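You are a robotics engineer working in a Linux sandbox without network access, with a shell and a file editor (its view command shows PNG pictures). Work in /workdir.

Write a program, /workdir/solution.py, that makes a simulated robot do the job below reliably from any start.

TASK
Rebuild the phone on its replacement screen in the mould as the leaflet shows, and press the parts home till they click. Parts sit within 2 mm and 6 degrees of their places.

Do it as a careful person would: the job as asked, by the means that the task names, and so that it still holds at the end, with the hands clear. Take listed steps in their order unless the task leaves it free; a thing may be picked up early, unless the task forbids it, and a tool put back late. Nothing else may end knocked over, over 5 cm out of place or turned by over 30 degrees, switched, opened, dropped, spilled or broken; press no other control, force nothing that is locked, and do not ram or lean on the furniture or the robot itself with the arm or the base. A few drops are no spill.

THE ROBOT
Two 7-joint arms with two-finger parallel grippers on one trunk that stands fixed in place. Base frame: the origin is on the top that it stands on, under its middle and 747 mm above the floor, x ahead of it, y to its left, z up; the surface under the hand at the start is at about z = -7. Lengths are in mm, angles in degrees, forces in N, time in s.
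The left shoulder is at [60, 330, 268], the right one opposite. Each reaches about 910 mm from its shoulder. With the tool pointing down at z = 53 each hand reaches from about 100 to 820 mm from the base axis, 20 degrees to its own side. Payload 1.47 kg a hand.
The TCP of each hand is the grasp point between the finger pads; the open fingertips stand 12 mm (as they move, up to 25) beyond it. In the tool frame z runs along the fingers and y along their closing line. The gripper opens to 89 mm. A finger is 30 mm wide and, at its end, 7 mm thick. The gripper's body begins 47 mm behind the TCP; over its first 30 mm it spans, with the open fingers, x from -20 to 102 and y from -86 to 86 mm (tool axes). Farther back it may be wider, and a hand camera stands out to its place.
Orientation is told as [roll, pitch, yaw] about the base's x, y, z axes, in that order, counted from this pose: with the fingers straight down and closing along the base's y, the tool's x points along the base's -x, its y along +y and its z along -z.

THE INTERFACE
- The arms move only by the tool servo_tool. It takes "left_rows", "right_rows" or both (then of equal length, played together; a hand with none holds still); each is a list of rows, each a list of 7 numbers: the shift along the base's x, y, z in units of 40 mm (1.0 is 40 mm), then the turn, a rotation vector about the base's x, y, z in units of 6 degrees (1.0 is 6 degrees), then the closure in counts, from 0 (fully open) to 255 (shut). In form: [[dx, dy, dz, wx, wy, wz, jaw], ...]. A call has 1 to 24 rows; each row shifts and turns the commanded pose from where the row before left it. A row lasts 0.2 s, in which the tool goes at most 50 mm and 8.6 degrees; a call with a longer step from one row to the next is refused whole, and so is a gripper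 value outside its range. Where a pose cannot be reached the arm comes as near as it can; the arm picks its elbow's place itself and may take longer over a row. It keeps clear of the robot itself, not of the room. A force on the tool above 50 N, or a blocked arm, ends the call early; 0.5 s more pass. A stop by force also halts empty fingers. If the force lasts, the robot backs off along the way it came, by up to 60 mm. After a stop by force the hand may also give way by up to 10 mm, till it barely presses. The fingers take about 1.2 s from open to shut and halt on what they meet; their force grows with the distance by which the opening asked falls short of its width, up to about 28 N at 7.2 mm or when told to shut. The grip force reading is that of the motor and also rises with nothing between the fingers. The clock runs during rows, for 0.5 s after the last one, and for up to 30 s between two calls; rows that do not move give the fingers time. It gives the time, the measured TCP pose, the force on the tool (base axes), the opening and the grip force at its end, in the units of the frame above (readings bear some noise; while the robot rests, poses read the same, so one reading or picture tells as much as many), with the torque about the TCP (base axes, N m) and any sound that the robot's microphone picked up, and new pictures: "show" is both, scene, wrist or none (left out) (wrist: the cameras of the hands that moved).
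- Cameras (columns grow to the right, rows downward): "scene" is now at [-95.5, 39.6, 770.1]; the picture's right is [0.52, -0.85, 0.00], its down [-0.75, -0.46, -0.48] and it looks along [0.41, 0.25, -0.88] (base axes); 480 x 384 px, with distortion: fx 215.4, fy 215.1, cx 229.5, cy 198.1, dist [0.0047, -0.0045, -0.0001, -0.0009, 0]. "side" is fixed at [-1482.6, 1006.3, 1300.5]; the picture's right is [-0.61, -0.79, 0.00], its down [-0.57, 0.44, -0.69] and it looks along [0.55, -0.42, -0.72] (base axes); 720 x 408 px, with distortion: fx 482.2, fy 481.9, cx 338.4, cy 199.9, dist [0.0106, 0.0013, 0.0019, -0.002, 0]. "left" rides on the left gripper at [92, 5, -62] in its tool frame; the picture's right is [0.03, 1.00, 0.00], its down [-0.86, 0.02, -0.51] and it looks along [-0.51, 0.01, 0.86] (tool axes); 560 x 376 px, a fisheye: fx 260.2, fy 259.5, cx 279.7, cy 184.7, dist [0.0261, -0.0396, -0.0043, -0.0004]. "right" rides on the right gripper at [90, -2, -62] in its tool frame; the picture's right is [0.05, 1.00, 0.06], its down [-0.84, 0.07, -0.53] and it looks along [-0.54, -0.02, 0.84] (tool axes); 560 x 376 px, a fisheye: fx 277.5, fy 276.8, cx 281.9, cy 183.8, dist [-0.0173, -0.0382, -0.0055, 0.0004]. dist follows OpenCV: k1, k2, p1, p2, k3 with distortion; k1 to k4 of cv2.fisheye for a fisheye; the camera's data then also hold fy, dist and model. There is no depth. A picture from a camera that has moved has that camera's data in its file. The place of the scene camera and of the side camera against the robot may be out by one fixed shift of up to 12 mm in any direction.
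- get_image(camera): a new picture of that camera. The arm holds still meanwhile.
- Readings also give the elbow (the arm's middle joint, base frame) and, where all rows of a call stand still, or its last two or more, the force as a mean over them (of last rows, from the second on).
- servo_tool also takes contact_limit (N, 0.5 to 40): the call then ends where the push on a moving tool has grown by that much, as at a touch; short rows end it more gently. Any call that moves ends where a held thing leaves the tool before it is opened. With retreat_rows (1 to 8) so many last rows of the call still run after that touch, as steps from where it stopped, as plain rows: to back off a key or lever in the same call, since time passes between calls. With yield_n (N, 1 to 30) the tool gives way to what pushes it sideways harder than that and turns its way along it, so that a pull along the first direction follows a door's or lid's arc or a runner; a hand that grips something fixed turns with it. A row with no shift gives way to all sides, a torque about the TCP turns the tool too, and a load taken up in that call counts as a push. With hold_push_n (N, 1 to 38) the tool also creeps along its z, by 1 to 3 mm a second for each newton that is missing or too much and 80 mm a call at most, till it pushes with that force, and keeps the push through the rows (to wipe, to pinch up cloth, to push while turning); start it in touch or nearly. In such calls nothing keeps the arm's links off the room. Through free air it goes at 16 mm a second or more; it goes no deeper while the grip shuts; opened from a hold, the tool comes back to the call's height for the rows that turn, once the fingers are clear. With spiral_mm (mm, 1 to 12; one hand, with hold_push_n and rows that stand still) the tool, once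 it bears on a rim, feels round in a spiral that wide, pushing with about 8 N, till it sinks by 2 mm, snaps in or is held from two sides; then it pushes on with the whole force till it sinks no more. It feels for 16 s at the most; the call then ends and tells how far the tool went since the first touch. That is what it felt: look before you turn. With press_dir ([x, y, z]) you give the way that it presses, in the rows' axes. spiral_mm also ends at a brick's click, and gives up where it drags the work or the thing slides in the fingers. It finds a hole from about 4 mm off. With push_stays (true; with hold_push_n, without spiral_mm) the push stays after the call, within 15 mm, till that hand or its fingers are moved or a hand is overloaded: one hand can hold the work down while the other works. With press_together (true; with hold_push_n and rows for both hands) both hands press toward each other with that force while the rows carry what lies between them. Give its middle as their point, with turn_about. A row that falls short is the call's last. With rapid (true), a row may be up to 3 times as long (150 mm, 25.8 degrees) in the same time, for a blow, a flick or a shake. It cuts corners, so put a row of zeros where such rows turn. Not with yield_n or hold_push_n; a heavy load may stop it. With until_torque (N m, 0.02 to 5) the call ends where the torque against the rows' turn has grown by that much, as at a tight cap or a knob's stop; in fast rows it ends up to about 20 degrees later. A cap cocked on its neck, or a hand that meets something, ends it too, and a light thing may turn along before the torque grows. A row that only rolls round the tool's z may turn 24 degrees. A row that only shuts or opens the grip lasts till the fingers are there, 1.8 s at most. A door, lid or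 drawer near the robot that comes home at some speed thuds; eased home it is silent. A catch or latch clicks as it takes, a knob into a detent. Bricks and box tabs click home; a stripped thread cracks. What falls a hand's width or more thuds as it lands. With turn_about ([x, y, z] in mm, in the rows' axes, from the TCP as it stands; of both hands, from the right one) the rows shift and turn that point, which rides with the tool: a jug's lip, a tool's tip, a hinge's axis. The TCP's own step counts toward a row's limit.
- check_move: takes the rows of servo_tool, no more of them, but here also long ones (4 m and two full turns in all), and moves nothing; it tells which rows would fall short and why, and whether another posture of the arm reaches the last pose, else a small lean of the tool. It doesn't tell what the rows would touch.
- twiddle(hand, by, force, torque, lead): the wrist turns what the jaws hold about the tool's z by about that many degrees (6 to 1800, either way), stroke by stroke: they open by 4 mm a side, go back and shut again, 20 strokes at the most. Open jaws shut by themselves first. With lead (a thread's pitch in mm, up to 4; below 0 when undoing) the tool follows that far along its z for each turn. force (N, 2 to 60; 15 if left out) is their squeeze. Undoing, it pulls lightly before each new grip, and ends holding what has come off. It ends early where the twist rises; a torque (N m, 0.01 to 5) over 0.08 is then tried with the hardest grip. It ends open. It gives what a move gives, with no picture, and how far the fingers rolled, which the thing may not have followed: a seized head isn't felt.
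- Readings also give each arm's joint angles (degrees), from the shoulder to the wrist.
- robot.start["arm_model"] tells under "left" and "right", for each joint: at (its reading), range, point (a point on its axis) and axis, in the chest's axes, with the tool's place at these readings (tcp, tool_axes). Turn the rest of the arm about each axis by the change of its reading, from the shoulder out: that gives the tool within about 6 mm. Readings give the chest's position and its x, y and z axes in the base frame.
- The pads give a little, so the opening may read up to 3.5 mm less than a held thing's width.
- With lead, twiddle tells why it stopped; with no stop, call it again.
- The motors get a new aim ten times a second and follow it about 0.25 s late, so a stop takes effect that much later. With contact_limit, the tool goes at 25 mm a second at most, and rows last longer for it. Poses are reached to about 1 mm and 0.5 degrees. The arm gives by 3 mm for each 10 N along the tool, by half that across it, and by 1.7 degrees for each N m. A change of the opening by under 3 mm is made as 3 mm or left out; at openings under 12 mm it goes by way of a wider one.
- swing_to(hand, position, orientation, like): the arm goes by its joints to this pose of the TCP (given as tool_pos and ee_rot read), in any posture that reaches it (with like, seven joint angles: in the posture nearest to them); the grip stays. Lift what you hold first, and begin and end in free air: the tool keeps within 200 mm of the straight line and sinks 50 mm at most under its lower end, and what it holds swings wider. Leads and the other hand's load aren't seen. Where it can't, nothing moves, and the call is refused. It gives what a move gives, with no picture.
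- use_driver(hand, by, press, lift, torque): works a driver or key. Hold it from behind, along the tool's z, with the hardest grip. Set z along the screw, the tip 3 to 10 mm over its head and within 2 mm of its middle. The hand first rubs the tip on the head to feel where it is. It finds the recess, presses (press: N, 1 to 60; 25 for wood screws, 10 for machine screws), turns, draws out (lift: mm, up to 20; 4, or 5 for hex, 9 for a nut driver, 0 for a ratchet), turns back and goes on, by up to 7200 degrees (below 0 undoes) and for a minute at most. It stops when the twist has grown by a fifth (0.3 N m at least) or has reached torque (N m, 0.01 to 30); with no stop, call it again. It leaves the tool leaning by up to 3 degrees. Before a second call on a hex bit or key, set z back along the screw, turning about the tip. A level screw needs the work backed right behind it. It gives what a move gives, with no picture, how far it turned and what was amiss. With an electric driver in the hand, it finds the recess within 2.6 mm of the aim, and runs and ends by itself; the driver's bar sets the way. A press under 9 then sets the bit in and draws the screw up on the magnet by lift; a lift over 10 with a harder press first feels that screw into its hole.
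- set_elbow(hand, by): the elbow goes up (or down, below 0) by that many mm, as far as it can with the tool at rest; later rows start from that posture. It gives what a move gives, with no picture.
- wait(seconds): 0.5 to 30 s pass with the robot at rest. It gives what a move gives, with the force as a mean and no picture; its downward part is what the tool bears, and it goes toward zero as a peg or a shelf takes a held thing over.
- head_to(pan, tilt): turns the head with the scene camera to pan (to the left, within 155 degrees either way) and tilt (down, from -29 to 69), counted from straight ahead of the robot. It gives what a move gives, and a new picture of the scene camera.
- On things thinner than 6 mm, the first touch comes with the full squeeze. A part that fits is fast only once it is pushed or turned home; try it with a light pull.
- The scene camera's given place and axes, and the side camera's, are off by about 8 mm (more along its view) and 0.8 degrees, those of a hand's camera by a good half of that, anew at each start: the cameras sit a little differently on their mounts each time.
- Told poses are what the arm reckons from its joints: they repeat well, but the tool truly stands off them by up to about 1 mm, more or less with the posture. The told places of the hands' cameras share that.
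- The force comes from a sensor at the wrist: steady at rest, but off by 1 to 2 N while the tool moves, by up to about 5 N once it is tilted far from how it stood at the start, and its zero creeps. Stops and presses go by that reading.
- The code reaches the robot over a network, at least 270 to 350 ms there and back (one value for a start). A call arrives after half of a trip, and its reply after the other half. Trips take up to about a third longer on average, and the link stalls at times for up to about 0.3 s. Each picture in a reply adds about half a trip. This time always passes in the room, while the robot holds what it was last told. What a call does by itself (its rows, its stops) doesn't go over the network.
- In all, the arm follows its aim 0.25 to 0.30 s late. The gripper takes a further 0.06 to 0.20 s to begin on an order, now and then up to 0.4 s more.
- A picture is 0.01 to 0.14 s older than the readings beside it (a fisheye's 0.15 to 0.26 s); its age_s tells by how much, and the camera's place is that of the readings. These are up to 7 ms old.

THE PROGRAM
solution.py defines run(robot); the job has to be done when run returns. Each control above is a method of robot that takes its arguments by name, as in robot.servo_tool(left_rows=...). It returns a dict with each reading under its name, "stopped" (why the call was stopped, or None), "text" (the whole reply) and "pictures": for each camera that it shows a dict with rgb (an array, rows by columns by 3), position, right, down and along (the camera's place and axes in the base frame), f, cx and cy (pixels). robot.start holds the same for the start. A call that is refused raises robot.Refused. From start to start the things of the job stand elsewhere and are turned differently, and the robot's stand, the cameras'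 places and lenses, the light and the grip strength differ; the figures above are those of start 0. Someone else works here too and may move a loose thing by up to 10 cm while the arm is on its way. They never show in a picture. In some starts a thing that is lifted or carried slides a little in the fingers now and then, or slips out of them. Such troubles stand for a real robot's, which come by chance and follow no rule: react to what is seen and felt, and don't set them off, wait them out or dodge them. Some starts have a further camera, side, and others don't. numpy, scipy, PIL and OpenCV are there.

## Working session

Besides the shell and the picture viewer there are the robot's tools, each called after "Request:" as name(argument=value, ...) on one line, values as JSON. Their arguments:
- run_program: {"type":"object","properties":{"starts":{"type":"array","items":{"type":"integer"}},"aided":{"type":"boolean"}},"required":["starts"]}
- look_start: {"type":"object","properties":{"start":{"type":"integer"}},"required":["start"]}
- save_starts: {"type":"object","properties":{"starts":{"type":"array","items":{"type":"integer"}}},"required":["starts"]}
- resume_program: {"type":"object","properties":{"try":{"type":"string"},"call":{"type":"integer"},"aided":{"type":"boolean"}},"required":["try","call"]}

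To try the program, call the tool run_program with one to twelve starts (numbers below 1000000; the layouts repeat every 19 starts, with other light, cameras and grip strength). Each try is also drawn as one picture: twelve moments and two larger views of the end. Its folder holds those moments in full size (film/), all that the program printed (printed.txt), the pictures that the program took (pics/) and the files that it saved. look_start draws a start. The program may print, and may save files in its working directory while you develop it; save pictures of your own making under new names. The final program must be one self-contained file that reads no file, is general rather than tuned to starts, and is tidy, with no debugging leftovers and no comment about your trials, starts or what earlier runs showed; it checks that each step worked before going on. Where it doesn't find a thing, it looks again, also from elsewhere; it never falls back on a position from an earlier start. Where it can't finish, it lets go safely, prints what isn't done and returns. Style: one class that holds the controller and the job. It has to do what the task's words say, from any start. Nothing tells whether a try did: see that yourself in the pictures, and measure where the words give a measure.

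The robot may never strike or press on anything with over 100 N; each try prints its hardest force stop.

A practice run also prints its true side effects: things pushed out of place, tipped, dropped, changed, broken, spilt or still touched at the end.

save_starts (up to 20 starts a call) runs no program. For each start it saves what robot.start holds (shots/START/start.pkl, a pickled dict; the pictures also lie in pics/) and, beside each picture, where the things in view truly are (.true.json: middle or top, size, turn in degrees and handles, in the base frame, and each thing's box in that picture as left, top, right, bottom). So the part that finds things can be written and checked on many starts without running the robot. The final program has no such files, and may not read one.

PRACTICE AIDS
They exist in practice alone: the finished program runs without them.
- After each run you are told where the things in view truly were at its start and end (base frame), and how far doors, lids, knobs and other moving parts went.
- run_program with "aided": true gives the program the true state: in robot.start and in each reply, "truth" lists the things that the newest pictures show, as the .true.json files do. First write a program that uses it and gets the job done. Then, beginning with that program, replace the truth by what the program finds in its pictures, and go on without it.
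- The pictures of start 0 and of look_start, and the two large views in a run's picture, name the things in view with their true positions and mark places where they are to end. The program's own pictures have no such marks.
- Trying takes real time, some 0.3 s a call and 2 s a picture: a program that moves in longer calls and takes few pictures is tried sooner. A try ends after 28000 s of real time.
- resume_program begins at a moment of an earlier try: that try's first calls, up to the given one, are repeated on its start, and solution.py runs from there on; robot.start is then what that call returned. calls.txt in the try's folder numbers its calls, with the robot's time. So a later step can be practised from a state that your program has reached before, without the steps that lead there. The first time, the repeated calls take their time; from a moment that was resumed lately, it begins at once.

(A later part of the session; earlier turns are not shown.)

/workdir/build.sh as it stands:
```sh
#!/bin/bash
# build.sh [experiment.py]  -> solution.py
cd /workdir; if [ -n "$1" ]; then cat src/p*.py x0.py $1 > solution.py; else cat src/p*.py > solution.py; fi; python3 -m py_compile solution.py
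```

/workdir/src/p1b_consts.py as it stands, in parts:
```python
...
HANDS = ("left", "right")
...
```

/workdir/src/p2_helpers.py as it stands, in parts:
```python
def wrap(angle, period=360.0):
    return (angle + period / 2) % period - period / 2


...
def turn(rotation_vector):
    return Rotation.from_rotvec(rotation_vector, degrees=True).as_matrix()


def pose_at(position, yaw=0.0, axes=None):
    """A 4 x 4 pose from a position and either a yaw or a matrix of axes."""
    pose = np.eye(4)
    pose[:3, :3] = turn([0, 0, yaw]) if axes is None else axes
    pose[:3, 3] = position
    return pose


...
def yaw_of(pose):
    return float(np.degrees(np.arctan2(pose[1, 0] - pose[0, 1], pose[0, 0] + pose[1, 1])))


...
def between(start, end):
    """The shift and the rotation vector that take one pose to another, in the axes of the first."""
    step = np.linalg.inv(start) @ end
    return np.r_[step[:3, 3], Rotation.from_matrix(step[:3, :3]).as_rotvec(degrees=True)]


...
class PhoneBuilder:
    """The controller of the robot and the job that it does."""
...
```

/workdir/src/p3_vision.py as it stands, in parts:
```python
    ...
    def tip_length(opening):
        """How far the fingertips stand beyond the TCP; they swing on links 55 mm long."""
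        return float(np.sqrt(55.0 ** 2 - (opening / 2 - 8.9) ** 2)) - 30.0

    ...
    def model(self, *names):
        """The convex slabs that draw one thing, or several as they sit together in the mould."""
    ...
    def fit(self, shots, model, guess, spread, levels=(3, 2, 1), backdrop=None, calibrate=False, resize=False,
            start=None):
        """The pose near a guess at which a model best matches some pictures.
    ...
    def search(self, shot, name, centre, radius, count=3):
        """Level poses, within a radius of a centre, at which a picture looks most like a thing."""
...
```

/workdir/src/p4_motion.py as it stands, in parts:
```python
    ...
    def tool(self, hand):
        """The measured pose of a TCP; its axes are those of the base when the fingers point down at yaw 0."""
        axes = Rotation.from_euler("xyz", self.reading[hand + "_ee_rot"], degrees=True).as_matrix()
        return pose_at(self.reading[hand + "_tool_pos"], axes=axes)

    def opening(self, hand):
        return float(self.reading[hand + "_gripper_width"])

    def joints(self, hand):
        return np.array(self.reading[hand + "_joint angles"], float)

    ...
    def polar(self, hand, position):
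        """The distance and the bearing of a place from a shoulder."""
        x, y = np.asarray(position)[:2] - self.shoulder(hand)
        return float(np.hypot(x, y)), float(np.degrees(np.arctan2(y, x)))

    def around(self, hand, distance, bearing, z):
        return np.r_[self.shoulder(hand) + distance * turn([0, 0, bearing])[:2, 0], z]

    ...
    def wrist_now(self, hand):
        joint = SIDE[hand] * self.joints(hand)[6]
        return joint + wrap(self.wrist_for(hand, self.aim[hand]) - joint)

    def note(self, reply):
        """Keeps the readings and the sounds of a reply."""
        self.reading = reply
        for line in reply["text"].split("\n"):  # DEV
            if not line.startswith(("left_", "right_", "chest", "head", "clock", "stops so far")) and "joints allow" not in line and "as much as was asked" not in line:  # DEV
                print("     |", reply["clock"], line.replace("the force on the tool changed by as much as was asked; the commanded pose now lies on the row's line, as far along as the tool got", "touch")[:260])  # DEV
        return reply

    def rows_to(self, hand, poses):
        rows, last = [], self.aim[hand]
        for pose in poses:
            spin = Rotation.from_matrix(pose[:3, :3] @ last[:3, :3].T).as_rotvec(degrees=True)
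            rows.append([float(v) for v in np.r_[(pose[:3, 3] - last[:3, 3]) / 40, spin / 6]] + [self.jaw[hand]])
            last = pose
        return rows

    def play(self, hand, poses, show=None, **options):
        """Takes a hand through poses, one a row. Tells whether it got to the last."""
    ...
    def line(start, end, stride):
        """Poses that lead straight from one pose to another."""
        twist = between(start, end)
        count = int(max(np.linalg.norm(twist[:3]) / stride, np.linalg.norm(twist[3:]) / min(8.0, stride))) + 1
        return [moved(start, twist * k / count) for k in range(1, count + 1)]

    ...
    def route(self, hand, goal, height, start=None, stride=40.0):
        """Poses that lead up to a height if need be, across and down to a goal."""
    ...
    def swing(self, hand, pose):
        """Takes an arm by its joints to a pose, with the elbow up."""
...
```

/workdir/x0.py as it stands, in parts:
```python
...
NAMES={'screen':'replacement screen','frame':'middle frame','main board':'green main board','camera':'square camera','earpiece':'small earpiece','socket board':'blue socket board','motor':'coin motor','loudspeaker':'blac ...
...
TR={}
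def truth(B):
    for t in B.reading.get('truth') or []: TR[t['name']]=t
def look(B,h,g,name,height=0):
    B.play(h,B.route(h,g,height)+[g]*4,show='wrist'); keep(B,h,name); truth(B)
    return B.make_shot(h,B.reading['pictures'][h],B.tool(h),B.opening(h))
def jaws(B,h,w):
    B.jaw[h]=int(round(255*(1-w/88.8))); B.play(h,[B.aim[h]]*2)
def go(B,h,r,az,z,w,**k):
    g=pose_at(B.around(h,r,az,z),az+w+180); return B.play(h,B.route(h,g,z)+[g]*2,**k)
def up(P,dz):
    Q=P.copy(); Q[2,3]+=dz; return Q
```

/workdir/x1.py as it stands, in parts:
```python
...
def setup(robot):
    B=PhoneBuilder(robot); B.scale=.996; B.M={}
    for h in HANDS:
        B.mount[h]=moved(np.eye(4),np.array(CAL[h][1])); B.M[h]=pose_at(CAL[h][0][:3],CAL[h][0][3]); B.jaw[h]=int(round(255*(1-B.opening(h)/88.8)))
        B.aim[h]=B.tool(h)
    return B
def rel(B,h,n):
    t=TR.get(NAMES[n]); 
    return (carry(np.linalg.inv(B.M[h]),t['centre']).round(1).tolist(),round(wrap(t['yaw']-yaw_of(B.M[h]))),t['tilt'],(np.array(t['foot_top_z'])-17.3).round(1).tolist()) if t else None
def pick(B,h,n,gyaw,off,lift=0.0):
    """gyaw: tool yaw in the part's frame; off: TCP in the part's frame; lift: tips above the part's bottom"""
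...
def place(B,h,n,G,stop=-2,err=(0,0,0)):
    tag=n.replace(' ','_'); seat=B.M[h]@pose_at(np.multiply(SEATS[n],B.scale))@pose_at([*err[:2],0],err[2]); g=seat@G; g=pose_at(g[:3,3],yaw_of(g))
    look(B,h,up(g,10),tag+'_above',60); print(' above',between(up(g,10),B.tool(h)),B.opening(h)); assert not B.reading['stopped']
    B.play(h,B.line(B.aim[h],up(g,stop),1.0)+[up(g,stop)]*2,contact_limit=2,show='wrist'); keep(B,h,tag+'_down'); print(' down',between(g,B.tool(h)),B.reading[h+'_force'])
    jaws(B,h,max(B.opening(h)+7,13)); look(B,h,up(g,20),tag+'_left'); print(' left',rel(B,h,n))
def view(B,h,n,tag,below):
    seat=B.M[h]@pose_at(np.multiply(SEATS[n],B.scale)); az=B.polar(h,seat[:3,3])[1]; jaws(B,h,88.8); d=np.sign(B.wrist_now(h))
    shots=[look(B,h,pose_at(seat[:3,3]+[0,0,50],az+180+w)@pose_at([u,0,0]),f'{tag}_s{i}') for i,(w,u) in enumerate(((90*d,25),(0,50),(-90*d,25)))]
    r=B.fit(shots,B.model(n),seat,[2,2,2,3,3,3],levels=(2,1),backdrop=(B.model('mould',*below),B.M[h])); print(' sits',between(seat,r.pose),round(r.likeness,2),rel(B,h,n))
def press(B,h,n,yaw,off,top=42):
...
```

```bash
cd /workdir
tail -1 runs/020_start2/calls.txt; cat > e8.py <<'E'
def run(robot):
    B=setup(robot); h='left'; done=('screen','frame','main board','camera')
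    for n,a,off,lift,pa,po in (('earpiece',90,(0,-4),1.0,0,(-10,0)),('socket board',0,(0,0),-1,90,(0,0)),('motor',90,(0,7),0.8,90,(0,8)),('loudspeaker',0,(0,0),0.4,90,(0,0)),('battery',0,(0,0),1.2,0,(0,0)),('shield',0,(-12.5,0),-0.8,90,(0,0))):
        G=pick(B,h,n,a,off,lift); place(B,h,n,G); view(B,h,n,n[:4],done)
        press(B,h,n,pa,po); view(B,h,n,n[:4]+'2',done); done+=(n,)
    go(B,h,320,20,200,0); h='right'; n='cover'
    G=pick(B,h,n,0,(0,0),0.5); place(B,h,n,G); view(B,h,n,n[:4],done)
    press(B,h,n,0,(0,0)); view(B,h,n,n[:4]+'2',done)
E
cat x1.py e8.py > e.py; ./build.sh e.py
```

```text
160 482.3 s servo_tool
```

Request:
resume_program(try="020_start2", call=160, aided=true)

```text
start 2: the program crashed; ended at 892 s after 154 calls; force stops 1, the hardest at 50 N; side effects: none; picture: runs/021_start2/film.png
truly, at the start (base frame, mm): replacement screen middle [301.0, -339.0, 12.0], turned -173.0 degrees; small earpiece middle [330.0, 107.0, 13.0], turned 45.0 degrees; coin motor middle [325.0, 224.0, 13.0], turned 41.0 degrees; middle frame middle [308.0, -434.0, 12.0], turned -173.0 degrees; green main board middle [247.0, 149.0, 12.0], turned 36.0 degrees; square camera middle [380.0, 153.0, 14.0], turned -117.0 degrees; blue socket board middle [280.0, 60.0, 12.0], turned 19.0 degrees; black loudspeaker middle [229.0, 6.0, 13.0], turned 71.0 degrees; flat battery middle [170.0, 77.0, 14.0], turned 47.0 degrees; steel shield middle [284.0, 188.0, 12.0], turned 33.0 degrees; blue rear cover middle [317.0, -525.0, 9.0], turned -176.0 degrees; battery carton middle [583.0, 223.0, 90.0], turned -98.0 degrees; battery carton middle [584.0, 232.0, 52.0], turned -104.0 degrees; shell rest middle [307.0, -429.0, 3.0], turned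 95.0 degrees; battery carton middle [583.0, 223.0, 15.0], turned -97.0 degrees; leaflet middle [599.0, -155.0, 123.0], turned -90.0 degrees
truly, at the end (base frame, mm): replacement screen middle [277.0, -144.0, 18.0], turned -89.0 degrees; small earpiece middle [277.0, -196.0, 22.0], turned -89.0 degrees; coin motor middle [256.0, -98.0, 22.0], turned -90.0 degrees; middle frame middle [277.0, -144.0, 21.0], turned -89.0 degrees; green main board middle [277.0, -184.0, 22.0], turned -89.0 degrees; square camera middle [294.0, -194.0, 23.0], turned -91.0 degrees; blue socket board middle [282.0, -97.0, 22.0], turned -90.0 degrees; black loudspeaker middle [282.0, -97.0, 25.0], turned -89.0 degrees; flat battery middle [231.0, -38.0, 6.0], turned -26.0 degrees; steel shield middle [285.0, 188.0, 12.0], turned 33.0 degrees; blue rear cover middle [317.0, -525.0, 9.0], turned -176.0 degrees; component rest middle [271.0, 113.0, 4.0], turned 45.0 degrees; shell rest middle [307.0, -429.0, 3.0], turned 95.0 degrees; leaflet middle [599.0, -155.0, 123.0], turned -90.0 degrees; battery carton middle [583.0, 223.0, 90.0], turned -98.0 degrees; battery carton middle [583.0, 223.0, 15.0], turned -97.0 degrees
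 readings are from after the stop); the commanded pose is now the measured one
 sits [-0.19  0.21  0.02  0.23  0.39  0.09] 0.81 ([-47.2, -20.3, 4.7], -1, 0, [3.7, 6.7])
loudspeaker found [229.59   5.73  10.88  -0.    -0.    71.12] 0.92 [0.12 0.11 0.22] guess [229.   6.  11.   0.   0.  71.]
 down [ 0.38 -0.39  0.13 -0.   -0.   -0.02]
 grip 32.7 32.9 28.1 [0.6, -0.5, 0.4] [ 0.38 -0.39  0.13 -0.   -0.   -0.02]
 held [-0.86  0.29 -0.   -0.   -0.   -0.13] 0.94 0.9074497818946838 32.9
 G [0.49, 0.11, 25.02, -0.0, -0.0, -179.89]
 above [-1.05 -0.05  0.89 -0.1  -0.1   0.  ] 32.9
 down [-0.15 -0.06  1.89 -0.1  -0.2   0.  ] [0.4, 2.0, 0.1]
 left ([-47.0, 5.7, 8.7], 0, 0, [6.7, 9.7])
 sits [ 0.88 -0.09  1.54 -0.13 -2.56  0.15] 0.87 ([-47.0, 5.7, 8.7], 0, 0, [6.7, 9.7])
 touch z 9.48 4/-1 -0.2; 7/-1 -0.3; 10/-1 -0.5; 12/-1 -0.4;      | 846.5 heard: snap
14/-1 -1.1; {'heard': 'snap'}
 sits [ 0.41 -0.02  0.31 -0.02 -2.75  0.09] 0.88 ([-47.0, 5.7, 7.7], 0, 0, [5.7, 8.7])
battery found [170.61  76.71  11.04  -0.    -0.    46.61] 0.82 [0.1  0.09 0.15] guess [170.  77.  11.   0.   0.  47.]
 down [ 0.15 -0.29  0.22 -0.    0.2   0.19]
 grip 46.2 46.5 26.9 [0.7, -0.4, 0.4] [ 0.22 -0.22  0.22  0.1   0.2   0.19]
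 held [-0.01  0.14  0.   -0.    0.   -0.09] 0.78 0.9529113173484802 46.5
 G [-0.21, 0.08, 24.56, 0.1, 0.2, -179.72]
     | 891.8 stopped in row 12 (left hand): the held thing left the tool; the commanded pose is now the measured one
Traceback (most recent call last):
  File "solution.py", line 689, in run
    G=pick(B,h,n,a,off,lift); place(B,h,n,G); view(B,h,n,n[:4],done)
                              ~~~~~^^^^^^^^^
  File "solution.py", line 668, in place
    look(B,h,up(g,10),tag+'_above',60); print(' above',between(up(g,10),B.tool(h)),B.opening(h)); assert not B.reading['stopped']
    ~~~~^^^^^^^^^^^^^^^^^^^^^^^^^^^^^^
  File "solution.py", line 630, in look
    B.play(h,B.route(h,g,height)+[g]*4,show='wrist'); keep(B,h,name); truth(B)
                                                      ~~~~^^^^^^^^^^
  File "solution.py", line 624, in keep
    p=dict(B.reading['pictures'][h]); p['truth']=B.reading.get('truth'); p['read']={k:v for k,v in B.reading.items() if k not in('pictures','truth','arm_model')}
           ~~~~~~~~~~~~~~~~~~~~~^^^
KeyError: 'left'
```

```bash
cd /workdir && grep -v -e '^ G ' -e '^ above' runs/021_start2/printed.txt | head -32 | cut -c1-420; tail -3 runs/021_start2/calls.txt
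```

```text
earpiece found [330.56 106.9   11.18   0.    -0.    44.65] 0.84 [0.12 0.13 0.27] guess [330. 107.  11.   0.   0.  45.]
 down [ 0.15  0.09 -0.21  0.1   0.1  -0.15]
 grip 7.0 6.9 28.0 [0.3, -0.2, 0.2] [ 0.08  0.16 -0.21  0.1   0.1   0.35]
 held [-0.   -0.33 -0.   -0.    0.   -0.02] 0.65 0.6220672130584717 6.9
 down [-0.27 -0.09  2.58 -0.2   0.2   0.24] [0.3, 0.0, 0.8]
 left ([51.0, -0.3, 4.7], 0, 0, [3.7, 6.7])
 sits [-0.05  0.42  0.22 -0.56 -0.3  -0.24] 0.82 ([51.0, -0.3, 4.7], 0, 0, [3.7, 6.7])
 touch z 6.48 3/0 -0.1; 7/-1 -0.2; 9/-1 -0.2; 13/-2 -0.3; 14/-2 -0.4; 16/-1 -0.4; 20/-3 -0.5; 23/-3 -0.5; 25/-1 -0.6; 29/-3 -0.6; 31/-2 -0.6; 34/-1 -0.6; 37/-2 -0.7; 40/-3 -0.7; 43/-4 -0.7; {}
 sits [-0.09  0.53  0.06 -0.43 -0.17  0.18] 0.82 ([51.0, -0.3, 4.7], 0, 0, [3.7, 6.7])
socket board found [279.89  59.87  11.14  -0.    -0.    18.51] 0.82 [0.11 0.12 0.21] guess [280.  60.  11.   0.   0.  19.]
 down [ 0.49 -0.41  0.01  0.1   0.1  -0.21]
 grip 34.7 34.7 28.5 [0.8, -2.2, 0.5] [0.52 0.01 0.11 0.2  0.1  0.19]
 held [ 0.07  0.44  0.   -0.    0.    0.39] 0.74 0.9067164659500122 34.7
 down [ 0.38 -0.12  5.33  0.1   0.2   0.01] [0.4, -0.3, 0.8]
 left ([-47.0, 5.7, 5.7], -1, 0, [4.7, 6.7])
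 sits [ 0.56  0.68  1.07  0.74  0.21 -0.34] 0.8 ([-47.0, 5.7, 5.7], -1, 0, [4.7, 6.7])
 touch z 6.88 4/-0 -0.1; 8/-0 -0.2; 11/-1 -0.3; 14/-2 -0.4; 15/-1 -0.5; 20/-3 -0.8; 22/-3 -0.9; 26/-4 -0.9;      | 661.4 heard: snap
28/-3 -1.9; {'heard': 'snap'}
 sits [ 0.59  0.6  -0.07  2.06  0.23 -0.16] 0.81 ([-47.0, 5.7, 4.7], -1, 0, [3.7, 5.7])
motor found [325.52 223.55  10.7    0.    -0.    40.74] 0.86 [0.13 0.14 0.27] guess [325. 224.  11.   0.   0.  41.]
 down [-0.37  0.26  0.26 -0.1  -0.1  -0.24]
 grip 9.7 9.7 28.2 [0.4, -0.5, 0.3] [-0.37  0.26  0.26 -0.1  -0.1  -0.14]
 held [-0.09  1.29  0.   -0.   -0.    0.04] 0.33 0.8006721138954163 9.7
 down [ 0.52 -0.6   1.59  0.1  -0.2  -0.  ] [0.6, -0.5, 0.5]
 left ([-46.2, -20.3, 4.7], -1, 0, [3.7, 6.7])
 sits [ 0.68  0.17 -0.37  0.07 -0.03 -0.16] 0.8 ([-46.2, -20.3, 4.7], -1, 0, [3.7, 6.7])
 touch z 6.58 5/-2 -0.2; 8/-1 -0.3; 13/-3 -0.4; 17/-3 -0.4; 18/-2 -0.4; 22/-2 -0.5; 26/-3 -0.6; 30/-4 -0.6; 34/-3 -0.7; 37/-2 -0.7; 41/-3 -0.8; 45/-3 -0.8; {}
     | 762.4 stopped in row 3 (left hand): the force on the tool passed its limit at 50 N (the readings are from after the stop); the commanded pose is now the measured one
 sits [-0.19  0.21  0.02  0.23  0.39  0.09] 0.81 ([-47.2, -20.3, 4.7], -1, 0, [3.7, 6.7])
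loudspeaker found [229.59   5.73  10.88  -0.    -0.    71.12] 0.92 [0.12 0.11 0.22] guess [229.   6.  11.   0.   0.  71.]
 down [ 0.38 -0.39  0.13 -0.   -0.   -0.02]
 grip 32.7 32.9 28.1 [0.6, -0.5, 0.4] [ 0.38 -0.39  0.13 -0.   -0.   -0.02]
312 886.4 s servo_tool
313 888.5 s servo_tool
314 891.8 s servo_tool
```

```bash
cd /workdir
cat > e8.py <<'E'
def run(robot):
    B=setup(robot); h='left'
    go(B,h,320,-30,300,0); B.swing(h,B.aim[h])
    for n,off,spot in (('shield',(0,0),(410,10)),('main board',(-6,0),(410,-70)),('socket board',(0,0),(400,-140))):
        G=pick(B,h,n,0,off,-1); g=pose_at([*spot,30],20)
        B.play(h,B.route(h,g,60)+[g]*2)
        if B.reading['stopped']: continue
        B.play(h,B.line(g,up(g,-20),1.5),contact_limit=2); P=B.tool(h)@np.linalg.inv(G); P[2,3]-=1; m=B.model(n)
        jaws(B,h,B.opening(h)+10); B.play(h,B.line(B.aim[h],up(B.aim[h],15),10))
        for a,o,rise in ((0,off,0.3),(0,off,-1),(90,(off[0],12*(n=='main board')),0.3),(90,(off[0],12*(n=='main board')),-1)):
            jaws(B,h,88.8); g=min((P@pose_at([*o,40],a+k) for k in (0,180)),key=lambda p:abs(wrap(yaw_of(p)-60))); g=pose_at(g[:3,3],yaw_of(g))
            r=B.fit([look(B,h,g@pose_at([30,0,10]),'x')],m,pose_at(P[:3,3],yaw_of(P)),[3,3,.01,.01,.01,5]); P=r.pose
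            if r.likeness<.5: print('lost',TR[NAMES[n]]); break
            g=min((P@pose_at([*o,30],a+k) for k in (0,180)),key=lambda p:abs(wrap(yaw_of(p)-60)))
            width=np.ptp((m.corners*B.scale@turn([0,0,a]))[:,1]) if a==0 or n!='main board' else 18.6
            jaws(B,h,width+8); B.play(h,B.route(h,g,0)+[g]*2); B.play(h,B.line(g,up(g,-12),1),contact_limit=2)
            z=B.tool(h)[2,3]-B.tip_length(B.opening(h)); g=B.tool(h); g[2,3]=z+B.tip_length(width)+rise; B.aim[h]=B.tool(h); B.play(h,[g]*3)
            B.jaw[h]=255; B.play(h,[g]*5); o1=B.opening(h),B.reading[h+'_force'][2],round(B.tool(h)[2,3]-B.tip_length(width)-z,1)
            s=look(B,h,up(g,10),f'{n[:4]}{a}_{rise}'); print(n,a,rise,'floor',round(z,1),o1,'->',B.opening(h),TR[NAMES[n]]['foot_top_z'],TR[NAMES[n]]['tilt'])
            B.play(h,B.line(B.aim[h],up(g,-2),1.5),contact_limit=2); jaws(B,h,width+10); B.play(h,B.line(B.aim[h],up(B.aim[h],15),10))
E
cat x1.py e8.py > e.py; ./build.sh e.py
```

```text
(no output)
```

Request:
resume_program(try="010_start2", call=31, aided=true)

```text
start 2: the program ran to its end; ended at 387 s after 114 calls; force stops 0; side effects: none; picture: runs/022_start2/film.png
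truly, at the start (base frame, mm): replacement screen middle [301.0, -339.0, 12.0], turned -173.0 degrees; small earpiece middle [330.0, 107.0, 13.0], turned 45.0 degrees; coin motor middle [325.0, 224.0, 13.0], turned 41.0 degrees; middle frame middle [308.0, -434.0, 12.0], turned -173.0 degrees; green main board middle [247.0, 149.0, 12.0], turned 36.0 degrees; square camera middle [380.0, 153.0, 14.0], turned -117.0 degrees; blue socket board middle [280.0, 60.0, 12.0], turned 19.0 degrees; black loudspeaker middle [229.0, 6.0, 13.0], turned 71.0 degrees; flat battery middle [170.0, 77.0, 14.0], turned 47.0 degrees; steel shield middle [284.0, 188.0, 12.0], turned 33.0 degrees; blue rear cover middle [317.0, -525.0, 9.0], turned -176.0 degrees; battery carton middle [583.0, 223.0, 90.0], turned -98.0 degrees; battery carton middle [584.0, 232.0, 52.0], turned -104.0 degrees; shell rest middle [307.0, -429.0, 3.0], turned 95.0 degrees; battery carton middle [583.0, 223.0, 15.0], turned -97.0 degrees; leaflet middle [599.0, -155.0, 123.0], turned -90.0 degrees
truly, at the end (base frame, mm): replacement screen middle [301.0, -339.0, 12.0], turned -173.0 degrees; small earpiece middle [330.0, 107.0, 13.0], turned 45.0 degrees; coin motor middle [325.0, 224.0, 13.0], turned 41.0 degrees; middle frame middle [308.0, -434.0, 12.0], turned -173.0 degrees; green main board middle [407.0, -79.0, -3.0], turned -160.0 degrees; square camera middle [380.0, 153.0, 14.0], turned -117.0 degrees; blue socket board middle [403.0, -149.0, -3.0], turned -160.0 degrees; black loudspeaker middle [229.0, 6.0, 13.0], turned 71.0 degrees; flat battery middle [170.0, 77.0, 14.0], turned 47.0 degrees; steel shield middle [417.0, -7.0, -3.0], turned -159.0 degrees; blue rear cover middle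 [317.0, -525.0, 9.0], turned -176.0 degrees; leaflet middle [599.0, -155.0, 123.0], turned -90.0 degrees; shell rest middle [307.0, -429.0, 3.0], turned 95.0 degrees; component rest middle [271.0, 113.0, 4.0], turned 45.0 degrees; battery carton middle [583.0, 223.0, 15.0], turned -97.0 degrees; battery carton middle [583.0, 223.0, 90.0], turned -98.0 degrees
shield found [284.7  187.79  11.42  -0.    -0.    33.16] 0.81 [0.1  0.11 0.18] guess [284. 188.  11.   0.   0.  33.]
 down [ 0.19  0.1  -0.49 -0.   -0.1   0.24]
 grip 50.2 49.9 27.5 [0.0, -0.1, 0.3] [ 0.07  0.3  -0.39 -0.   -0.1   0.24]
 held [-0.14 -0.16  0.   -0.    0.   -0.4 ] 0.93 0.9098172783851624 49.9
 G [0.06, -0.14, 21.17, -0.0, -0.1, -179.35]
     | 178.4 stopped in row 1 (left hand): the held thing left the tool; the commanded pose is now the measured one
     | 179.4 stopped in row 3 (left hand): the held thing left the tool; the commanded pose is now the measured one
shield 0 0.3 floor -3.6 (0.0, 2.0, np.float64(3.1)) -> 0.0 [-4.0, -2.0] 0
     | 201.0 stopped in row 3 (left hand): the held thing left the tool; the commanded pose is now the measured one
shield 0 -1 floor -1.9 (0.0, 5.6, np.float64(1.6)) -> 0.0 [-4.0, -2.0] 0
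shield 90 0.3 floor -3.7 (17.9, 0.8, np.float64(0.0)) -> 17.9 [6.0, 8.0] 0
shield 90 -1 floor -3.8 (17.9, 2.6, np.float64(0.3)) -> 17.9 [5.0, 7.0] 0
main board found [247.97 148.87  10.77  -0.    -0.    36.05] 0.8 [0.11 0.11 0.21] guess [247. 149.  11.   0.   0.  36.]
 down [ 0.01  0.66 -0.44 -0.   -0.3   0.05]
 grip 50.8 51.3 26.6 [0.3, 0.1, 0.5] [ 0.01  0.66 -0.34 -0.   -0.3   0.05]
 held [-0.2  -1.01 -0.   -0.   -0.   -0.45] 0.77 0.9361298084259033 51.3
 G [-5.81, 0.3, 21.13, -0.0, -0.3, -179.5]
     | 311.7 stopped in row 3 (left hand): the held thing left the tool; the commanded pose is now the measured one
main board 0 0.3 floor -3.6 (0.0, 7.4, np.float64(3.5)) -> 0.0 [-4.0, -2.0] 0
lost {'name': 'green main board', 'centre': [407.0, -79.0, -3.0], 'size': [31.0, 51.0, 2.0], 'yaw': -160.0, 'tilt': 0, 'foot_top_z': [-4.0, -2.0]}
socket board found [280.02  59.81  11.36  -0.     0.    18.58] 0.83 [0.11 0.12 0.21] guess [280.  60.  11.   0.   0.  19.]
 down [ 0.28  0.13  0.49 -0.1   0.    0.02]
 grip 34.7 34.5 27.8 [0.0, -0.4, 1.3] [ 0.31  0.22  0.79 -0.1   0.    0.02]
 held [-0.17 -0.    0.   -0.    0.    0.05] 0.74 0.9114593267440796 34.5
 G [-0.14, -0.22, 24.14, -0.1, 0.0, 179.97]
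     | 376.9 stopped in row 3 (left hand): the held thing left the tool; the commanded pose is now the measured one
socket board 0 0.3 floor -3.7 (0.0, 3.7, np.float64(1.7)) -> 0.0 [-4.0, -2.0] 0
lost {'name': 'blue socket board', 'centre': [403.0, -149.0, -3.0], 'size': [17.0, 35.0, 2.0], 'yaw': -160.0, 'tilt': 0, 'foot_top_z': [-4.0, -2.0]}
```

```bash
cd /workdir && tail -1 runs/022_start2/calls.txt; cat > e8.py <<'E'
def run(robot):
    B=setup(robot); h='left'; truth(B); B.note=lambda r:setattr(B,'reading',r) or r
    jaws(B,h,88.8); look(B,h,pose_at([430,-40,120],60),'x')
    for n,off in (('shield',(0,0)),('main board',(-6,0)),('socket board',(0,0))):
        m=B.model(n)
        for a,rise,gap,sq in ((0,-2,8,99),(0,-2,3,1),(0,0,3,1),(90,-2,8,99),(90,-2,3,1),(90,0,3,1)):
            o=off if a==0 else (off[0],12*(n=='main board'))
            t=TR[NAMES[n]]; P=pose_at([*t['centre'][:2],-3.9],t['yaw'])
            if t['tilt']>5: print('tilted',t); break
            jaws(B,h,88.8); g=min((P@pose_at([*o,40],a+k) for k in (0,180)),key=lambda p:abs(wrap(yaw_of(p)-120)))
            r=B.fit([look(B,h,g@pose_at([30,0,10]),'x')],m,P,[3,3,.01,.01,.01,5]); P=r.pose
            g=min((P@pose_at([*o,30],a+k) for k in (0,180)),key=lambda p:abs(wrap(yaw_of(p)-120)))
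            width=np.ptp((m.corners*B.scale@turn([0,0,a]))[:,1]) if a==0 or n!='main board' else 18.6
            jaws(B,h,width+gap); B.play(h,B.route(h,g,0)+[g]*2); B.play(h,B.line(g,up(g,-12),1),contact_limit=2)
            w0=B.opening(h); z=B.tool(h)[2,3]-B.tip_length(w0); g=B.tool(h); g[2,3]=z+B.tip_length(width)+rise; B.aim[h]=B.tool(h); B.play(h,[g]*3)
            B.jaw[h]=min(255,int(round(255*(1-(width-sq)/88.8)))); B.play(h,[g]*5); o1=B.opening(h),B.reading[h+'_finger_force'],B.reading[h+'_force'][2],float(round(B.tool(h)[2,3]-B.tip_length(width)-z,1))
            s=look(B,h,up(g,10),f'x'); print(n,(a,rise,gap,sq),'floor',round(z,1),w0,o1,'->',B.opening(h),TR[NAMES[n]]['foot_top_z'],TR[NAMES[n]]['tilt'])
            B.play(h,B.line(B.aim[h],up(g,-2),1.5),contact_limit=2); jaws(B,h,width+10); look(B,h,up(B.aim[h],15),'x')
E
cat x1.py e8.py > e.py; ./build.sh e.py
```

```text
145 386.6 s servo_tool
```

Request:
resume_program(try="022_start2", call=145, aided=true)

```text
start 2: the program ran to its end; ended at 800 s after 200 calls; force stops 4, the hardest at 104 N; side effects: none; picture: runs/023_start2/film.png
truly, at the start (base frame, mm): replacement screen middle [301.0, -339.0, 12.0], turned -173.0 degrees; small earpiece middle [330.0, 107.0, 13.0], turned 45.0 degrees; coin motor middle [325.0, 224.0, 13.0], turned 41.0 degrees; middle frame middle [308.0, -434.0, 12.0], turned -173.0 degrees; green main board middle [247.0, 149.0, 12.0], turned 36.0 degrees; square camera middle [380.0, 153.0, 14.0], turned -117.0 degrees; blue socket board middle [280.0, 60.0, 12.0], turned 19.0 degrees; black loudspeaker middle [229.0, 6.0, 13.0], turned 71.0 degrees; flat battery middle [170.0, 77.0, 14.0], turned 47.0 degrees; steel shield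 middle [284.0, 188.0, 12.0], turned 33.0 degrees; blue rear cover middle [317.0, -525.0, 9.0], turned -176.0 degrees; battery carton middle [583.0, 223.0, 90.0], turned -98.0 degrees; battery carton middle [584.0, 232.0, 52.0], turned -104.0 degrees; shell rest middle [307.0, -429.0, 3.0], turned 95.0 degrees; battery carton middle [583.0, 223.0, 15.0], turned -97.0 degrees; leaflet middle [599.0, -155.0, 123.0], turned -90.0 degrees
truly, at the end (base frame, mm): replacement screen middle [301.0, -339.0, 12.0], turned -173.0 degrees; small earpiece middle [330.0, 103.0, 13.0], turned 45.0 degrees; coin motor middle [326.0, 220.0, 13.0], turned 40.0 degrees; middle frame middle [308.0, -434.0, 12.0], turned -173.0 degrees; green main board middle [411.0, -87.0, -3.0], turned -160.0 degrees; square camera middle [380.0, 148.0, 14.0], turned -117.0 degrees; blue socket board middle [296.0, 65.0, 3.0], turned 49.0 degrees; black loudspeaker middle [228.0, 2.0, 13.0], turned 71.0 degrees; flat battery middle [170.0, 74.0, 14.0], turned 46.0 degrees; steel shield middle [418.0, -10.0, -3.0], turned -160.0 degrees; blue rear cover middle [317.0, -525.0, 9.0], turned -176.0 degrees; component rest middle [271.0, 109.0, 4.0], turned 44.0 degrees; shell rest middle [307.0, -429.0, 3.0], turned 95.0 degrees; battery carton middle [583.0, 223.0, 15.0], turned -97.0 degrees; battery carton middle [583.0, 223.0, 90.0], turned -98.0 degrees; battery carton middle [584.0, 232.0, 52.0], turned -104.0 degrees
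shield (0, -2, 8, 99) floor -3.7 58.0 (0.0, 22.7, 0.2, 3.9) -> 0.0 [-4.0, -2.0] 0
shield (0, -2, 3, 1) floor -3.6 53.6 (49.7, 1.4, 5.5, 0.3) -> 48.8 [-4.0, -2.0] 0
shield (0, 0, 3, 1) floor -3.6 53.6 (49.2, 1.1, 2.4, 1.3) -> 48.8 [-4.0, -2.0] 0
shield (90, -2, 8, 99) floor -3.6 26.5 (17.9, 28.3, 4.8, -0.2) -> 17.9 [3.0, 5.0] 0
shield (90, -2, 3, 1) floor -3.7 21.2 (17.9, 16.6, 5.4, -0.0) -> 14.5 [-4.0, -2.0] 0
shield (90, 0, 3, 1) floor -3.9 20.7 (17.9, 2.2, 0.6, -0.0) -> 17.9 [6.0, 7.0] 0
main board (0, -2, 8, 99) floor -4.0 58.9 (0.0, 22.1, 1.7, 4.2) -> 0.0 [-4.0, -2.0] 0
main board (0, -2, 3, 1) floor -3.8 54.1 (49.9, 7.1, 3.9, 0.3) -> 49.9 [4.0, 6.0] 0
main board (0, 0, 3, 1) floor -3.9 53.6 (49.9, 0.8, 2.3, 0.5) -> 49.9 [5.0, 8.0] 0
main board (90, -2, 8, 99) floor -3.7 26.0 (17.2, 28.1, 5.7, -0.1) -> 17.2 [4.0, 6.0] 0
main board (90, -2, 3, 1) floor -4.0 21.2 (17.7, 7.7, 4.6, -0.0) -> 17.2 [4.0, 6.0] 0
main board (90, 0, 3, 1) floor -3.9 22.1 (17.9, 0.1, 0.7, -0.0) -> 17.9 [-4.0, -2.0] 0
socket board (0, -2, 8, 99) floor 6.9 43.7 (0.0, 23.1, 0.5, 4.9) -> 0.0 [2.0, 4.0] 0
socket board (0, -2, 3, 1) floor 2.5 37.3 (33.1, 7.0, 12.0, -0.1) -> 33.6 [2.0, 4.0] 0
socket board (0, 0, 3, 1) floor 2.2 37.5 (34.5, 1.9, 4.5, 0.3) -> 33.6 [2.0, 4.0] 0
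socket board (90, -2, 8, 99) floor 11.6 25.3 (0.0, 20.0, 0.1, -2.4) -> 0.0 [2.0, 4.0] 0
socket board (90, -2, 3, 1) floor 11.6 20.5 (17.2, 1.0, 11.5, -0.1) -> 16.8 [2.0, 4.0] 0
socket board (90, 0, 3, 1) floor 11.8 20.0 (16.1, 0.0, 0.4, -0.0) -> 16.1 [2.0, 4.0] 0
```

```bash
cd /workdir
grep -h MOULD runs/009_start*/printed.txt; cat > e8.py <<'E'
def run(robot):
    B=PhoneBuilder(robot)
    for h in HANDS:
        r,az=B.polar(h,B.aim[h][:3,3])
        go(B,h,320,az,370,float(np.clip(B.wrist_now(h),-100,100))); print(B.joints(h),B.reading[h+'_elbow'])
        B.note(robot.set_elbow(hand=h,by=200)); print(B.joints(h),B.reading[h+'_elbow'],between(B.aim[h],B.tool(h)))
    go(B,'right',320,0,370,0); h='left'; go(B,h,300,70,370,0); go(B,h,260,70,100,0); go(B,h,240,-10,100,0); print(B.joints(h))
    B.note(robot.set_elbow(hand=h,by=200)); print(B.joints(h),B.reading[h+'_elbow'],between(B.aim[h],B.tool(h)))
    def probe(h,az,w,lean,z=38):
        ax=turn(turn([0,0,az])@[0,lean,0])@turn([0,0,az+180+w])
        P=[pose_at(B.around('left',r,az,z)+ax@[0,0,22]-[0,0,22],axes=ax) for r in range(200,95,-5)]
        rt=B.route(h,P[0],0)
        o=robot.check_move(**{h+'_rows':B.rows_to(h,[rt[len(rt)//3],rt[2*len(rt)//3]]+P)})
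        if (w,lean,B.jaw[h])==(90,0,0): print(o['text'][:500],list(o))
        m=re.search(r'short: row (\d+).*?: (.{18})',o['text']); return (215-5*int(m[1]),m[2][-6:]) if m else 0
    for op in (88.8,64,30):
        jaws(B,h,op)
        for lean in (0,5,10,15): print(op,lean,[(w,probe(h,-10,w,lean)) for w in (-90,-45,0,45,90)])
E
./build.sh e8.py
```

```text
MOULD [231.1 312.   18.8] -89.35257683870557 0.8588041642782364 1.0017001253935058 (172.001523592417, -6.016922101225043) (664.368485055966, 75.08009467419704)
MOULD [186.6 232.5  10.1] -93.44695212287799 0.7834878194345012 1.003922207277659 (159.7628650478944, -37.59487233596788) (576.5999085421364, 77.31793847803975)
MOULD [197.  282.6   8.9] -91.83365344064455 0.8414645423078662 0.9610127502538163 (144.96233416611392, -19.079269324446447) (627.7469778042015, 77.39435170634087)
```

Request:
run_program(starts=[8], aided=true)

```text
start 8: the program ran to its end; ended at 54 s after 72 calls; force stops 0; side effects: none; picture: runs/024_start8/film.png
truly, at the start (base frame, mm): replacement screen middle [223.0, 601.0, 16.0], turned -1.0 degrees; small earpiece middle [144.0, 4.0, 16.0], turned 75.0 degrees; coin motor middle [144.0, -54.0, 16.0], turned 76.0 degrees; middle frame middle [220.0, 517.0, 17.0], turned -23.0 degrees; green main board middle [236.0, 28.0, 15.0], turned -103.0 degrees; square camera middle [239.0, -63.0, 17.0], turned -77.0 degrees; blue socket board middle [143.0, 126.0, 15.0], turned -74.0 degrees; black loudspeaker middle [144.0, 62.0, 16.0], turned 81.0 degrees; flat battery middle [241.0, 113.0, 16.0], turned 114.0 degrees; steel shield middle [239.0, -16.0, 15.0], turned 100.0 degrees; blue rear cover middle [231.0, 686.0, 14.0], turned 179.0 degrees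; leaflet middle [464.0, 173.0, 142.0], turned -100.0 degrees; component rest middle [190.0, 37.0, 7.0], turned -89.0 degrees; shell rest middle [227.0, 603.0, 7.0], turned -93.0 degrees
truly, at the end (base frame, mm): replacement screen middle [223.0, 601.0, 16.0], turned -1.0 degrees; middle frame middle [220.0, 517.0, 17.0], turned -23.0 degrees; green main board middle [236.0, 28.0, 15.0], turned -103.0 degrees; square camera middle [239.0, -63.0, 17.0], turned -77.0 degrees; blue socket board middle [143.0, 126.0, 15.0], turned -74.0 degrees; black loudspeaker middle [144.0, 62.0, 16.0], turned 81.0 degrees; flat battery middle [241.0, 113.0, 16.0], turned 114.0 degrees; steel shield middle [239.0, -16.0, 15.0], turned 100.0 degrees; blue rear cover middle [231.0, 686.0, 14.0], turned 179.0 degrees; leaflet middle [464.0, 173.0, 142.0], turned -100.0 degrees; component rest middle [190.0, 37.0, 7.0], turned -89.0 degrees; shell rest middle [227.0, 603.0, 7.0], turned -93.0 degrees
[-86.3 -29.8  -1.7 121.4  -0.8  88.5  92.3] [51.9, 229.9, 548.0]
     | 3.5 left hand out of reach, approached as far as the arm can: row 1
[-86.3 -29.8  -1.7 121.3  -0.8  88.5  92.2] [51.9, 229.9, 548.0] [ 0.35  0.58 -0.4  -0.1  -0.    0.  ]
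[  39.   -30.     6.7  121.3    3.3   88.6 -103.6] [-23.0, -388.9, 548.1]
     | 8.0 right hand out of reach, approached as far as the arm can: row 1
[  39.   -30.     6.7  121.2    3.3   88.6 -103.6] [-23.0, -388.9, 548.1] [-0.33  0.57 -0.1   0.    0.    0.05]
[  0.6 -37.3  11.7 171.7  10.   45.4  -7. ]
     | 25.0 left hand out of reach, approached as far as the arm can: row 1
[  0.6 -37.3  11.7 171.7  10.   45.4  -7. ] [-76.9, 321.2, 532.1] [ 0.23  0.17 -0.4  -0.    0.1   0.1 ]
left hand would fall short: row 9, 10, 11, 12, 13, 14, 15, 16, 17, 18, 19, 20, 21, 22, 23 (row 9: joint 4 at its end (1 is at the shoulder); short by 5.0 mm and 0.0 degrees; no clear posture reaches the last pose from here) ['stopped', 'text', 'left hand would fall short', 'truth', 'pictures']
88.8 0 [(-90, (165, 't its ')), (-45, (170, 'ts end')), (0, (165, 't its ')), (45, (170, 'ts end')), (90, (170, 'ts end'))]
88.8 5 [(-90, (150, 'd meet')), (-45, (150, 'd meet')), (0, (150, 'd meet')), (45, (150, 'd meet')), (90, (150, 'd meet'))]
88.8 10 [(-90, (140, 'd meet')), (-45, (125, 'd meet')), (0, (125, 'd meet')), (45, (125, 'd meet')), (90, (140, 'd meet'))]
88.8 15 [(-90, (130, 'd meet')), (-45, (115, 'd meet')), (0, 0), (45, (120, 'd meet')), (90, (135, 'd meet'))]
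64 0 [(-90, (165, 't its ')), (-45, (170, 'ts end')), (0, (165, 't its ')), (45, (170, 'ts end')), (90, (170, 'ts end'))]
64 5 [(-90, (150, 'd meet')), (-45, (150, 'd meet')), (0, (150, 'd meet')), (45, (150, 'd meet')), (90, (150, 'd meet'))]
64 10 [(-90, (135, 'd meet')), (-45, (125, 'd meet')), (0, (125, 'd meet')), (45, (125, 'd meet')), (90, (135, 'd meet'))]
64 15 [(-90, (125, 'd meet')), (-45, (110, 'd meet')), (0, 0), (45, (110, 'd meet')), (90, (125, 'd meet'))]
30 0 [(-90, (165, 't its ')), (-45, (170, 'ts end')), (0, (165, 't its ')), (45, (170, 'ts end')), (90, (170, 'ts end'))]
30 5 [(-90, (150, 'd meet')), (-45, (150, 'd meet')), (0, (150, 'd meet')), (45, (150, 'd meet')), (90, (150, 'd meet'))]
30 10 [(-90, (130, 'd meet')), (-45, (125, 'd meet')), (0, (125, 'd meet')), (45, (125, 'd meet')), (90, (130, 'd meet'))]
30 15 [(-90, (120, 'd meet')), (-45, (100, 'd meet')), (0, 0), (45, (100, 'd meet')), (90, (120, 'd meet'))]
```

```bash
cd /workdir; head -12 runs/024_start8/printed.txt | cut -c1-700
```

```text
[-86.3 -29.8  -1.7 121.4  -0.8  88.5  92.3] [51.9, 229.9, 548.0]
     | 3.5 left hand out of reach, approached as far as the arm can: row 1
[-86.3 -29.8  -1.7 121.3  -0.8  88.5  92.2] [51.9, 229.9, 548.0] [ 0.35  0.58 -0.4  -0.1  -0.    0.  ]
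[  39.   -30.     6.7  121.3    3.3   88.6 -103.6] [-23.0, -388.9, 548.1]
     | 8.0 right hand out of reach, approached as far as the arm can: row 1
[  39.   -30.     6.7  121.2    3.3   88.6 -103.6] [-23.0, -388.9, 548.1] [-0.33  0.57 -0.1   0.    0.    0.05]
[  0.6 -37.3  11.7 171.7  10.   45.4  -7. ]
     | 25.0 left hand out of reach, approached as far as the arm can: row 1
[  0.6 -37.3  11.7 171.7  10.   45.4  -7. ] [-76.9, 321.2, 532.1] [ 0.23  0.17 -0.4  -0.    0.1   0.1 ]
left hand would fall short: row 9, 10, 11, 12, 13, 14, 15, 16, 17, 18, 19, 20, 21, 22, 23 (row 9: joint 4 at its end (1 is at the shoulder); short by 5.0 mm and 0.0 degrees; no clear posture reaches the last pose from here) ['stopped', 'text', 'left hand would fall short', 'truth', 'pictures']
88.8 0 [(-90, (165, 't its ')), (-45, (170, 'ts end')), (0, (165, 't its ')), (45, (170, 'ts end')), (90, (170, 'ts end'))]
88.8 5 [(-90, (150, 'd meet')), (-45, (150, 'd meet')), (0, (150, 'd meet')), (45, (150, 'd meet')), (90, (150, 'd meet'))]
```

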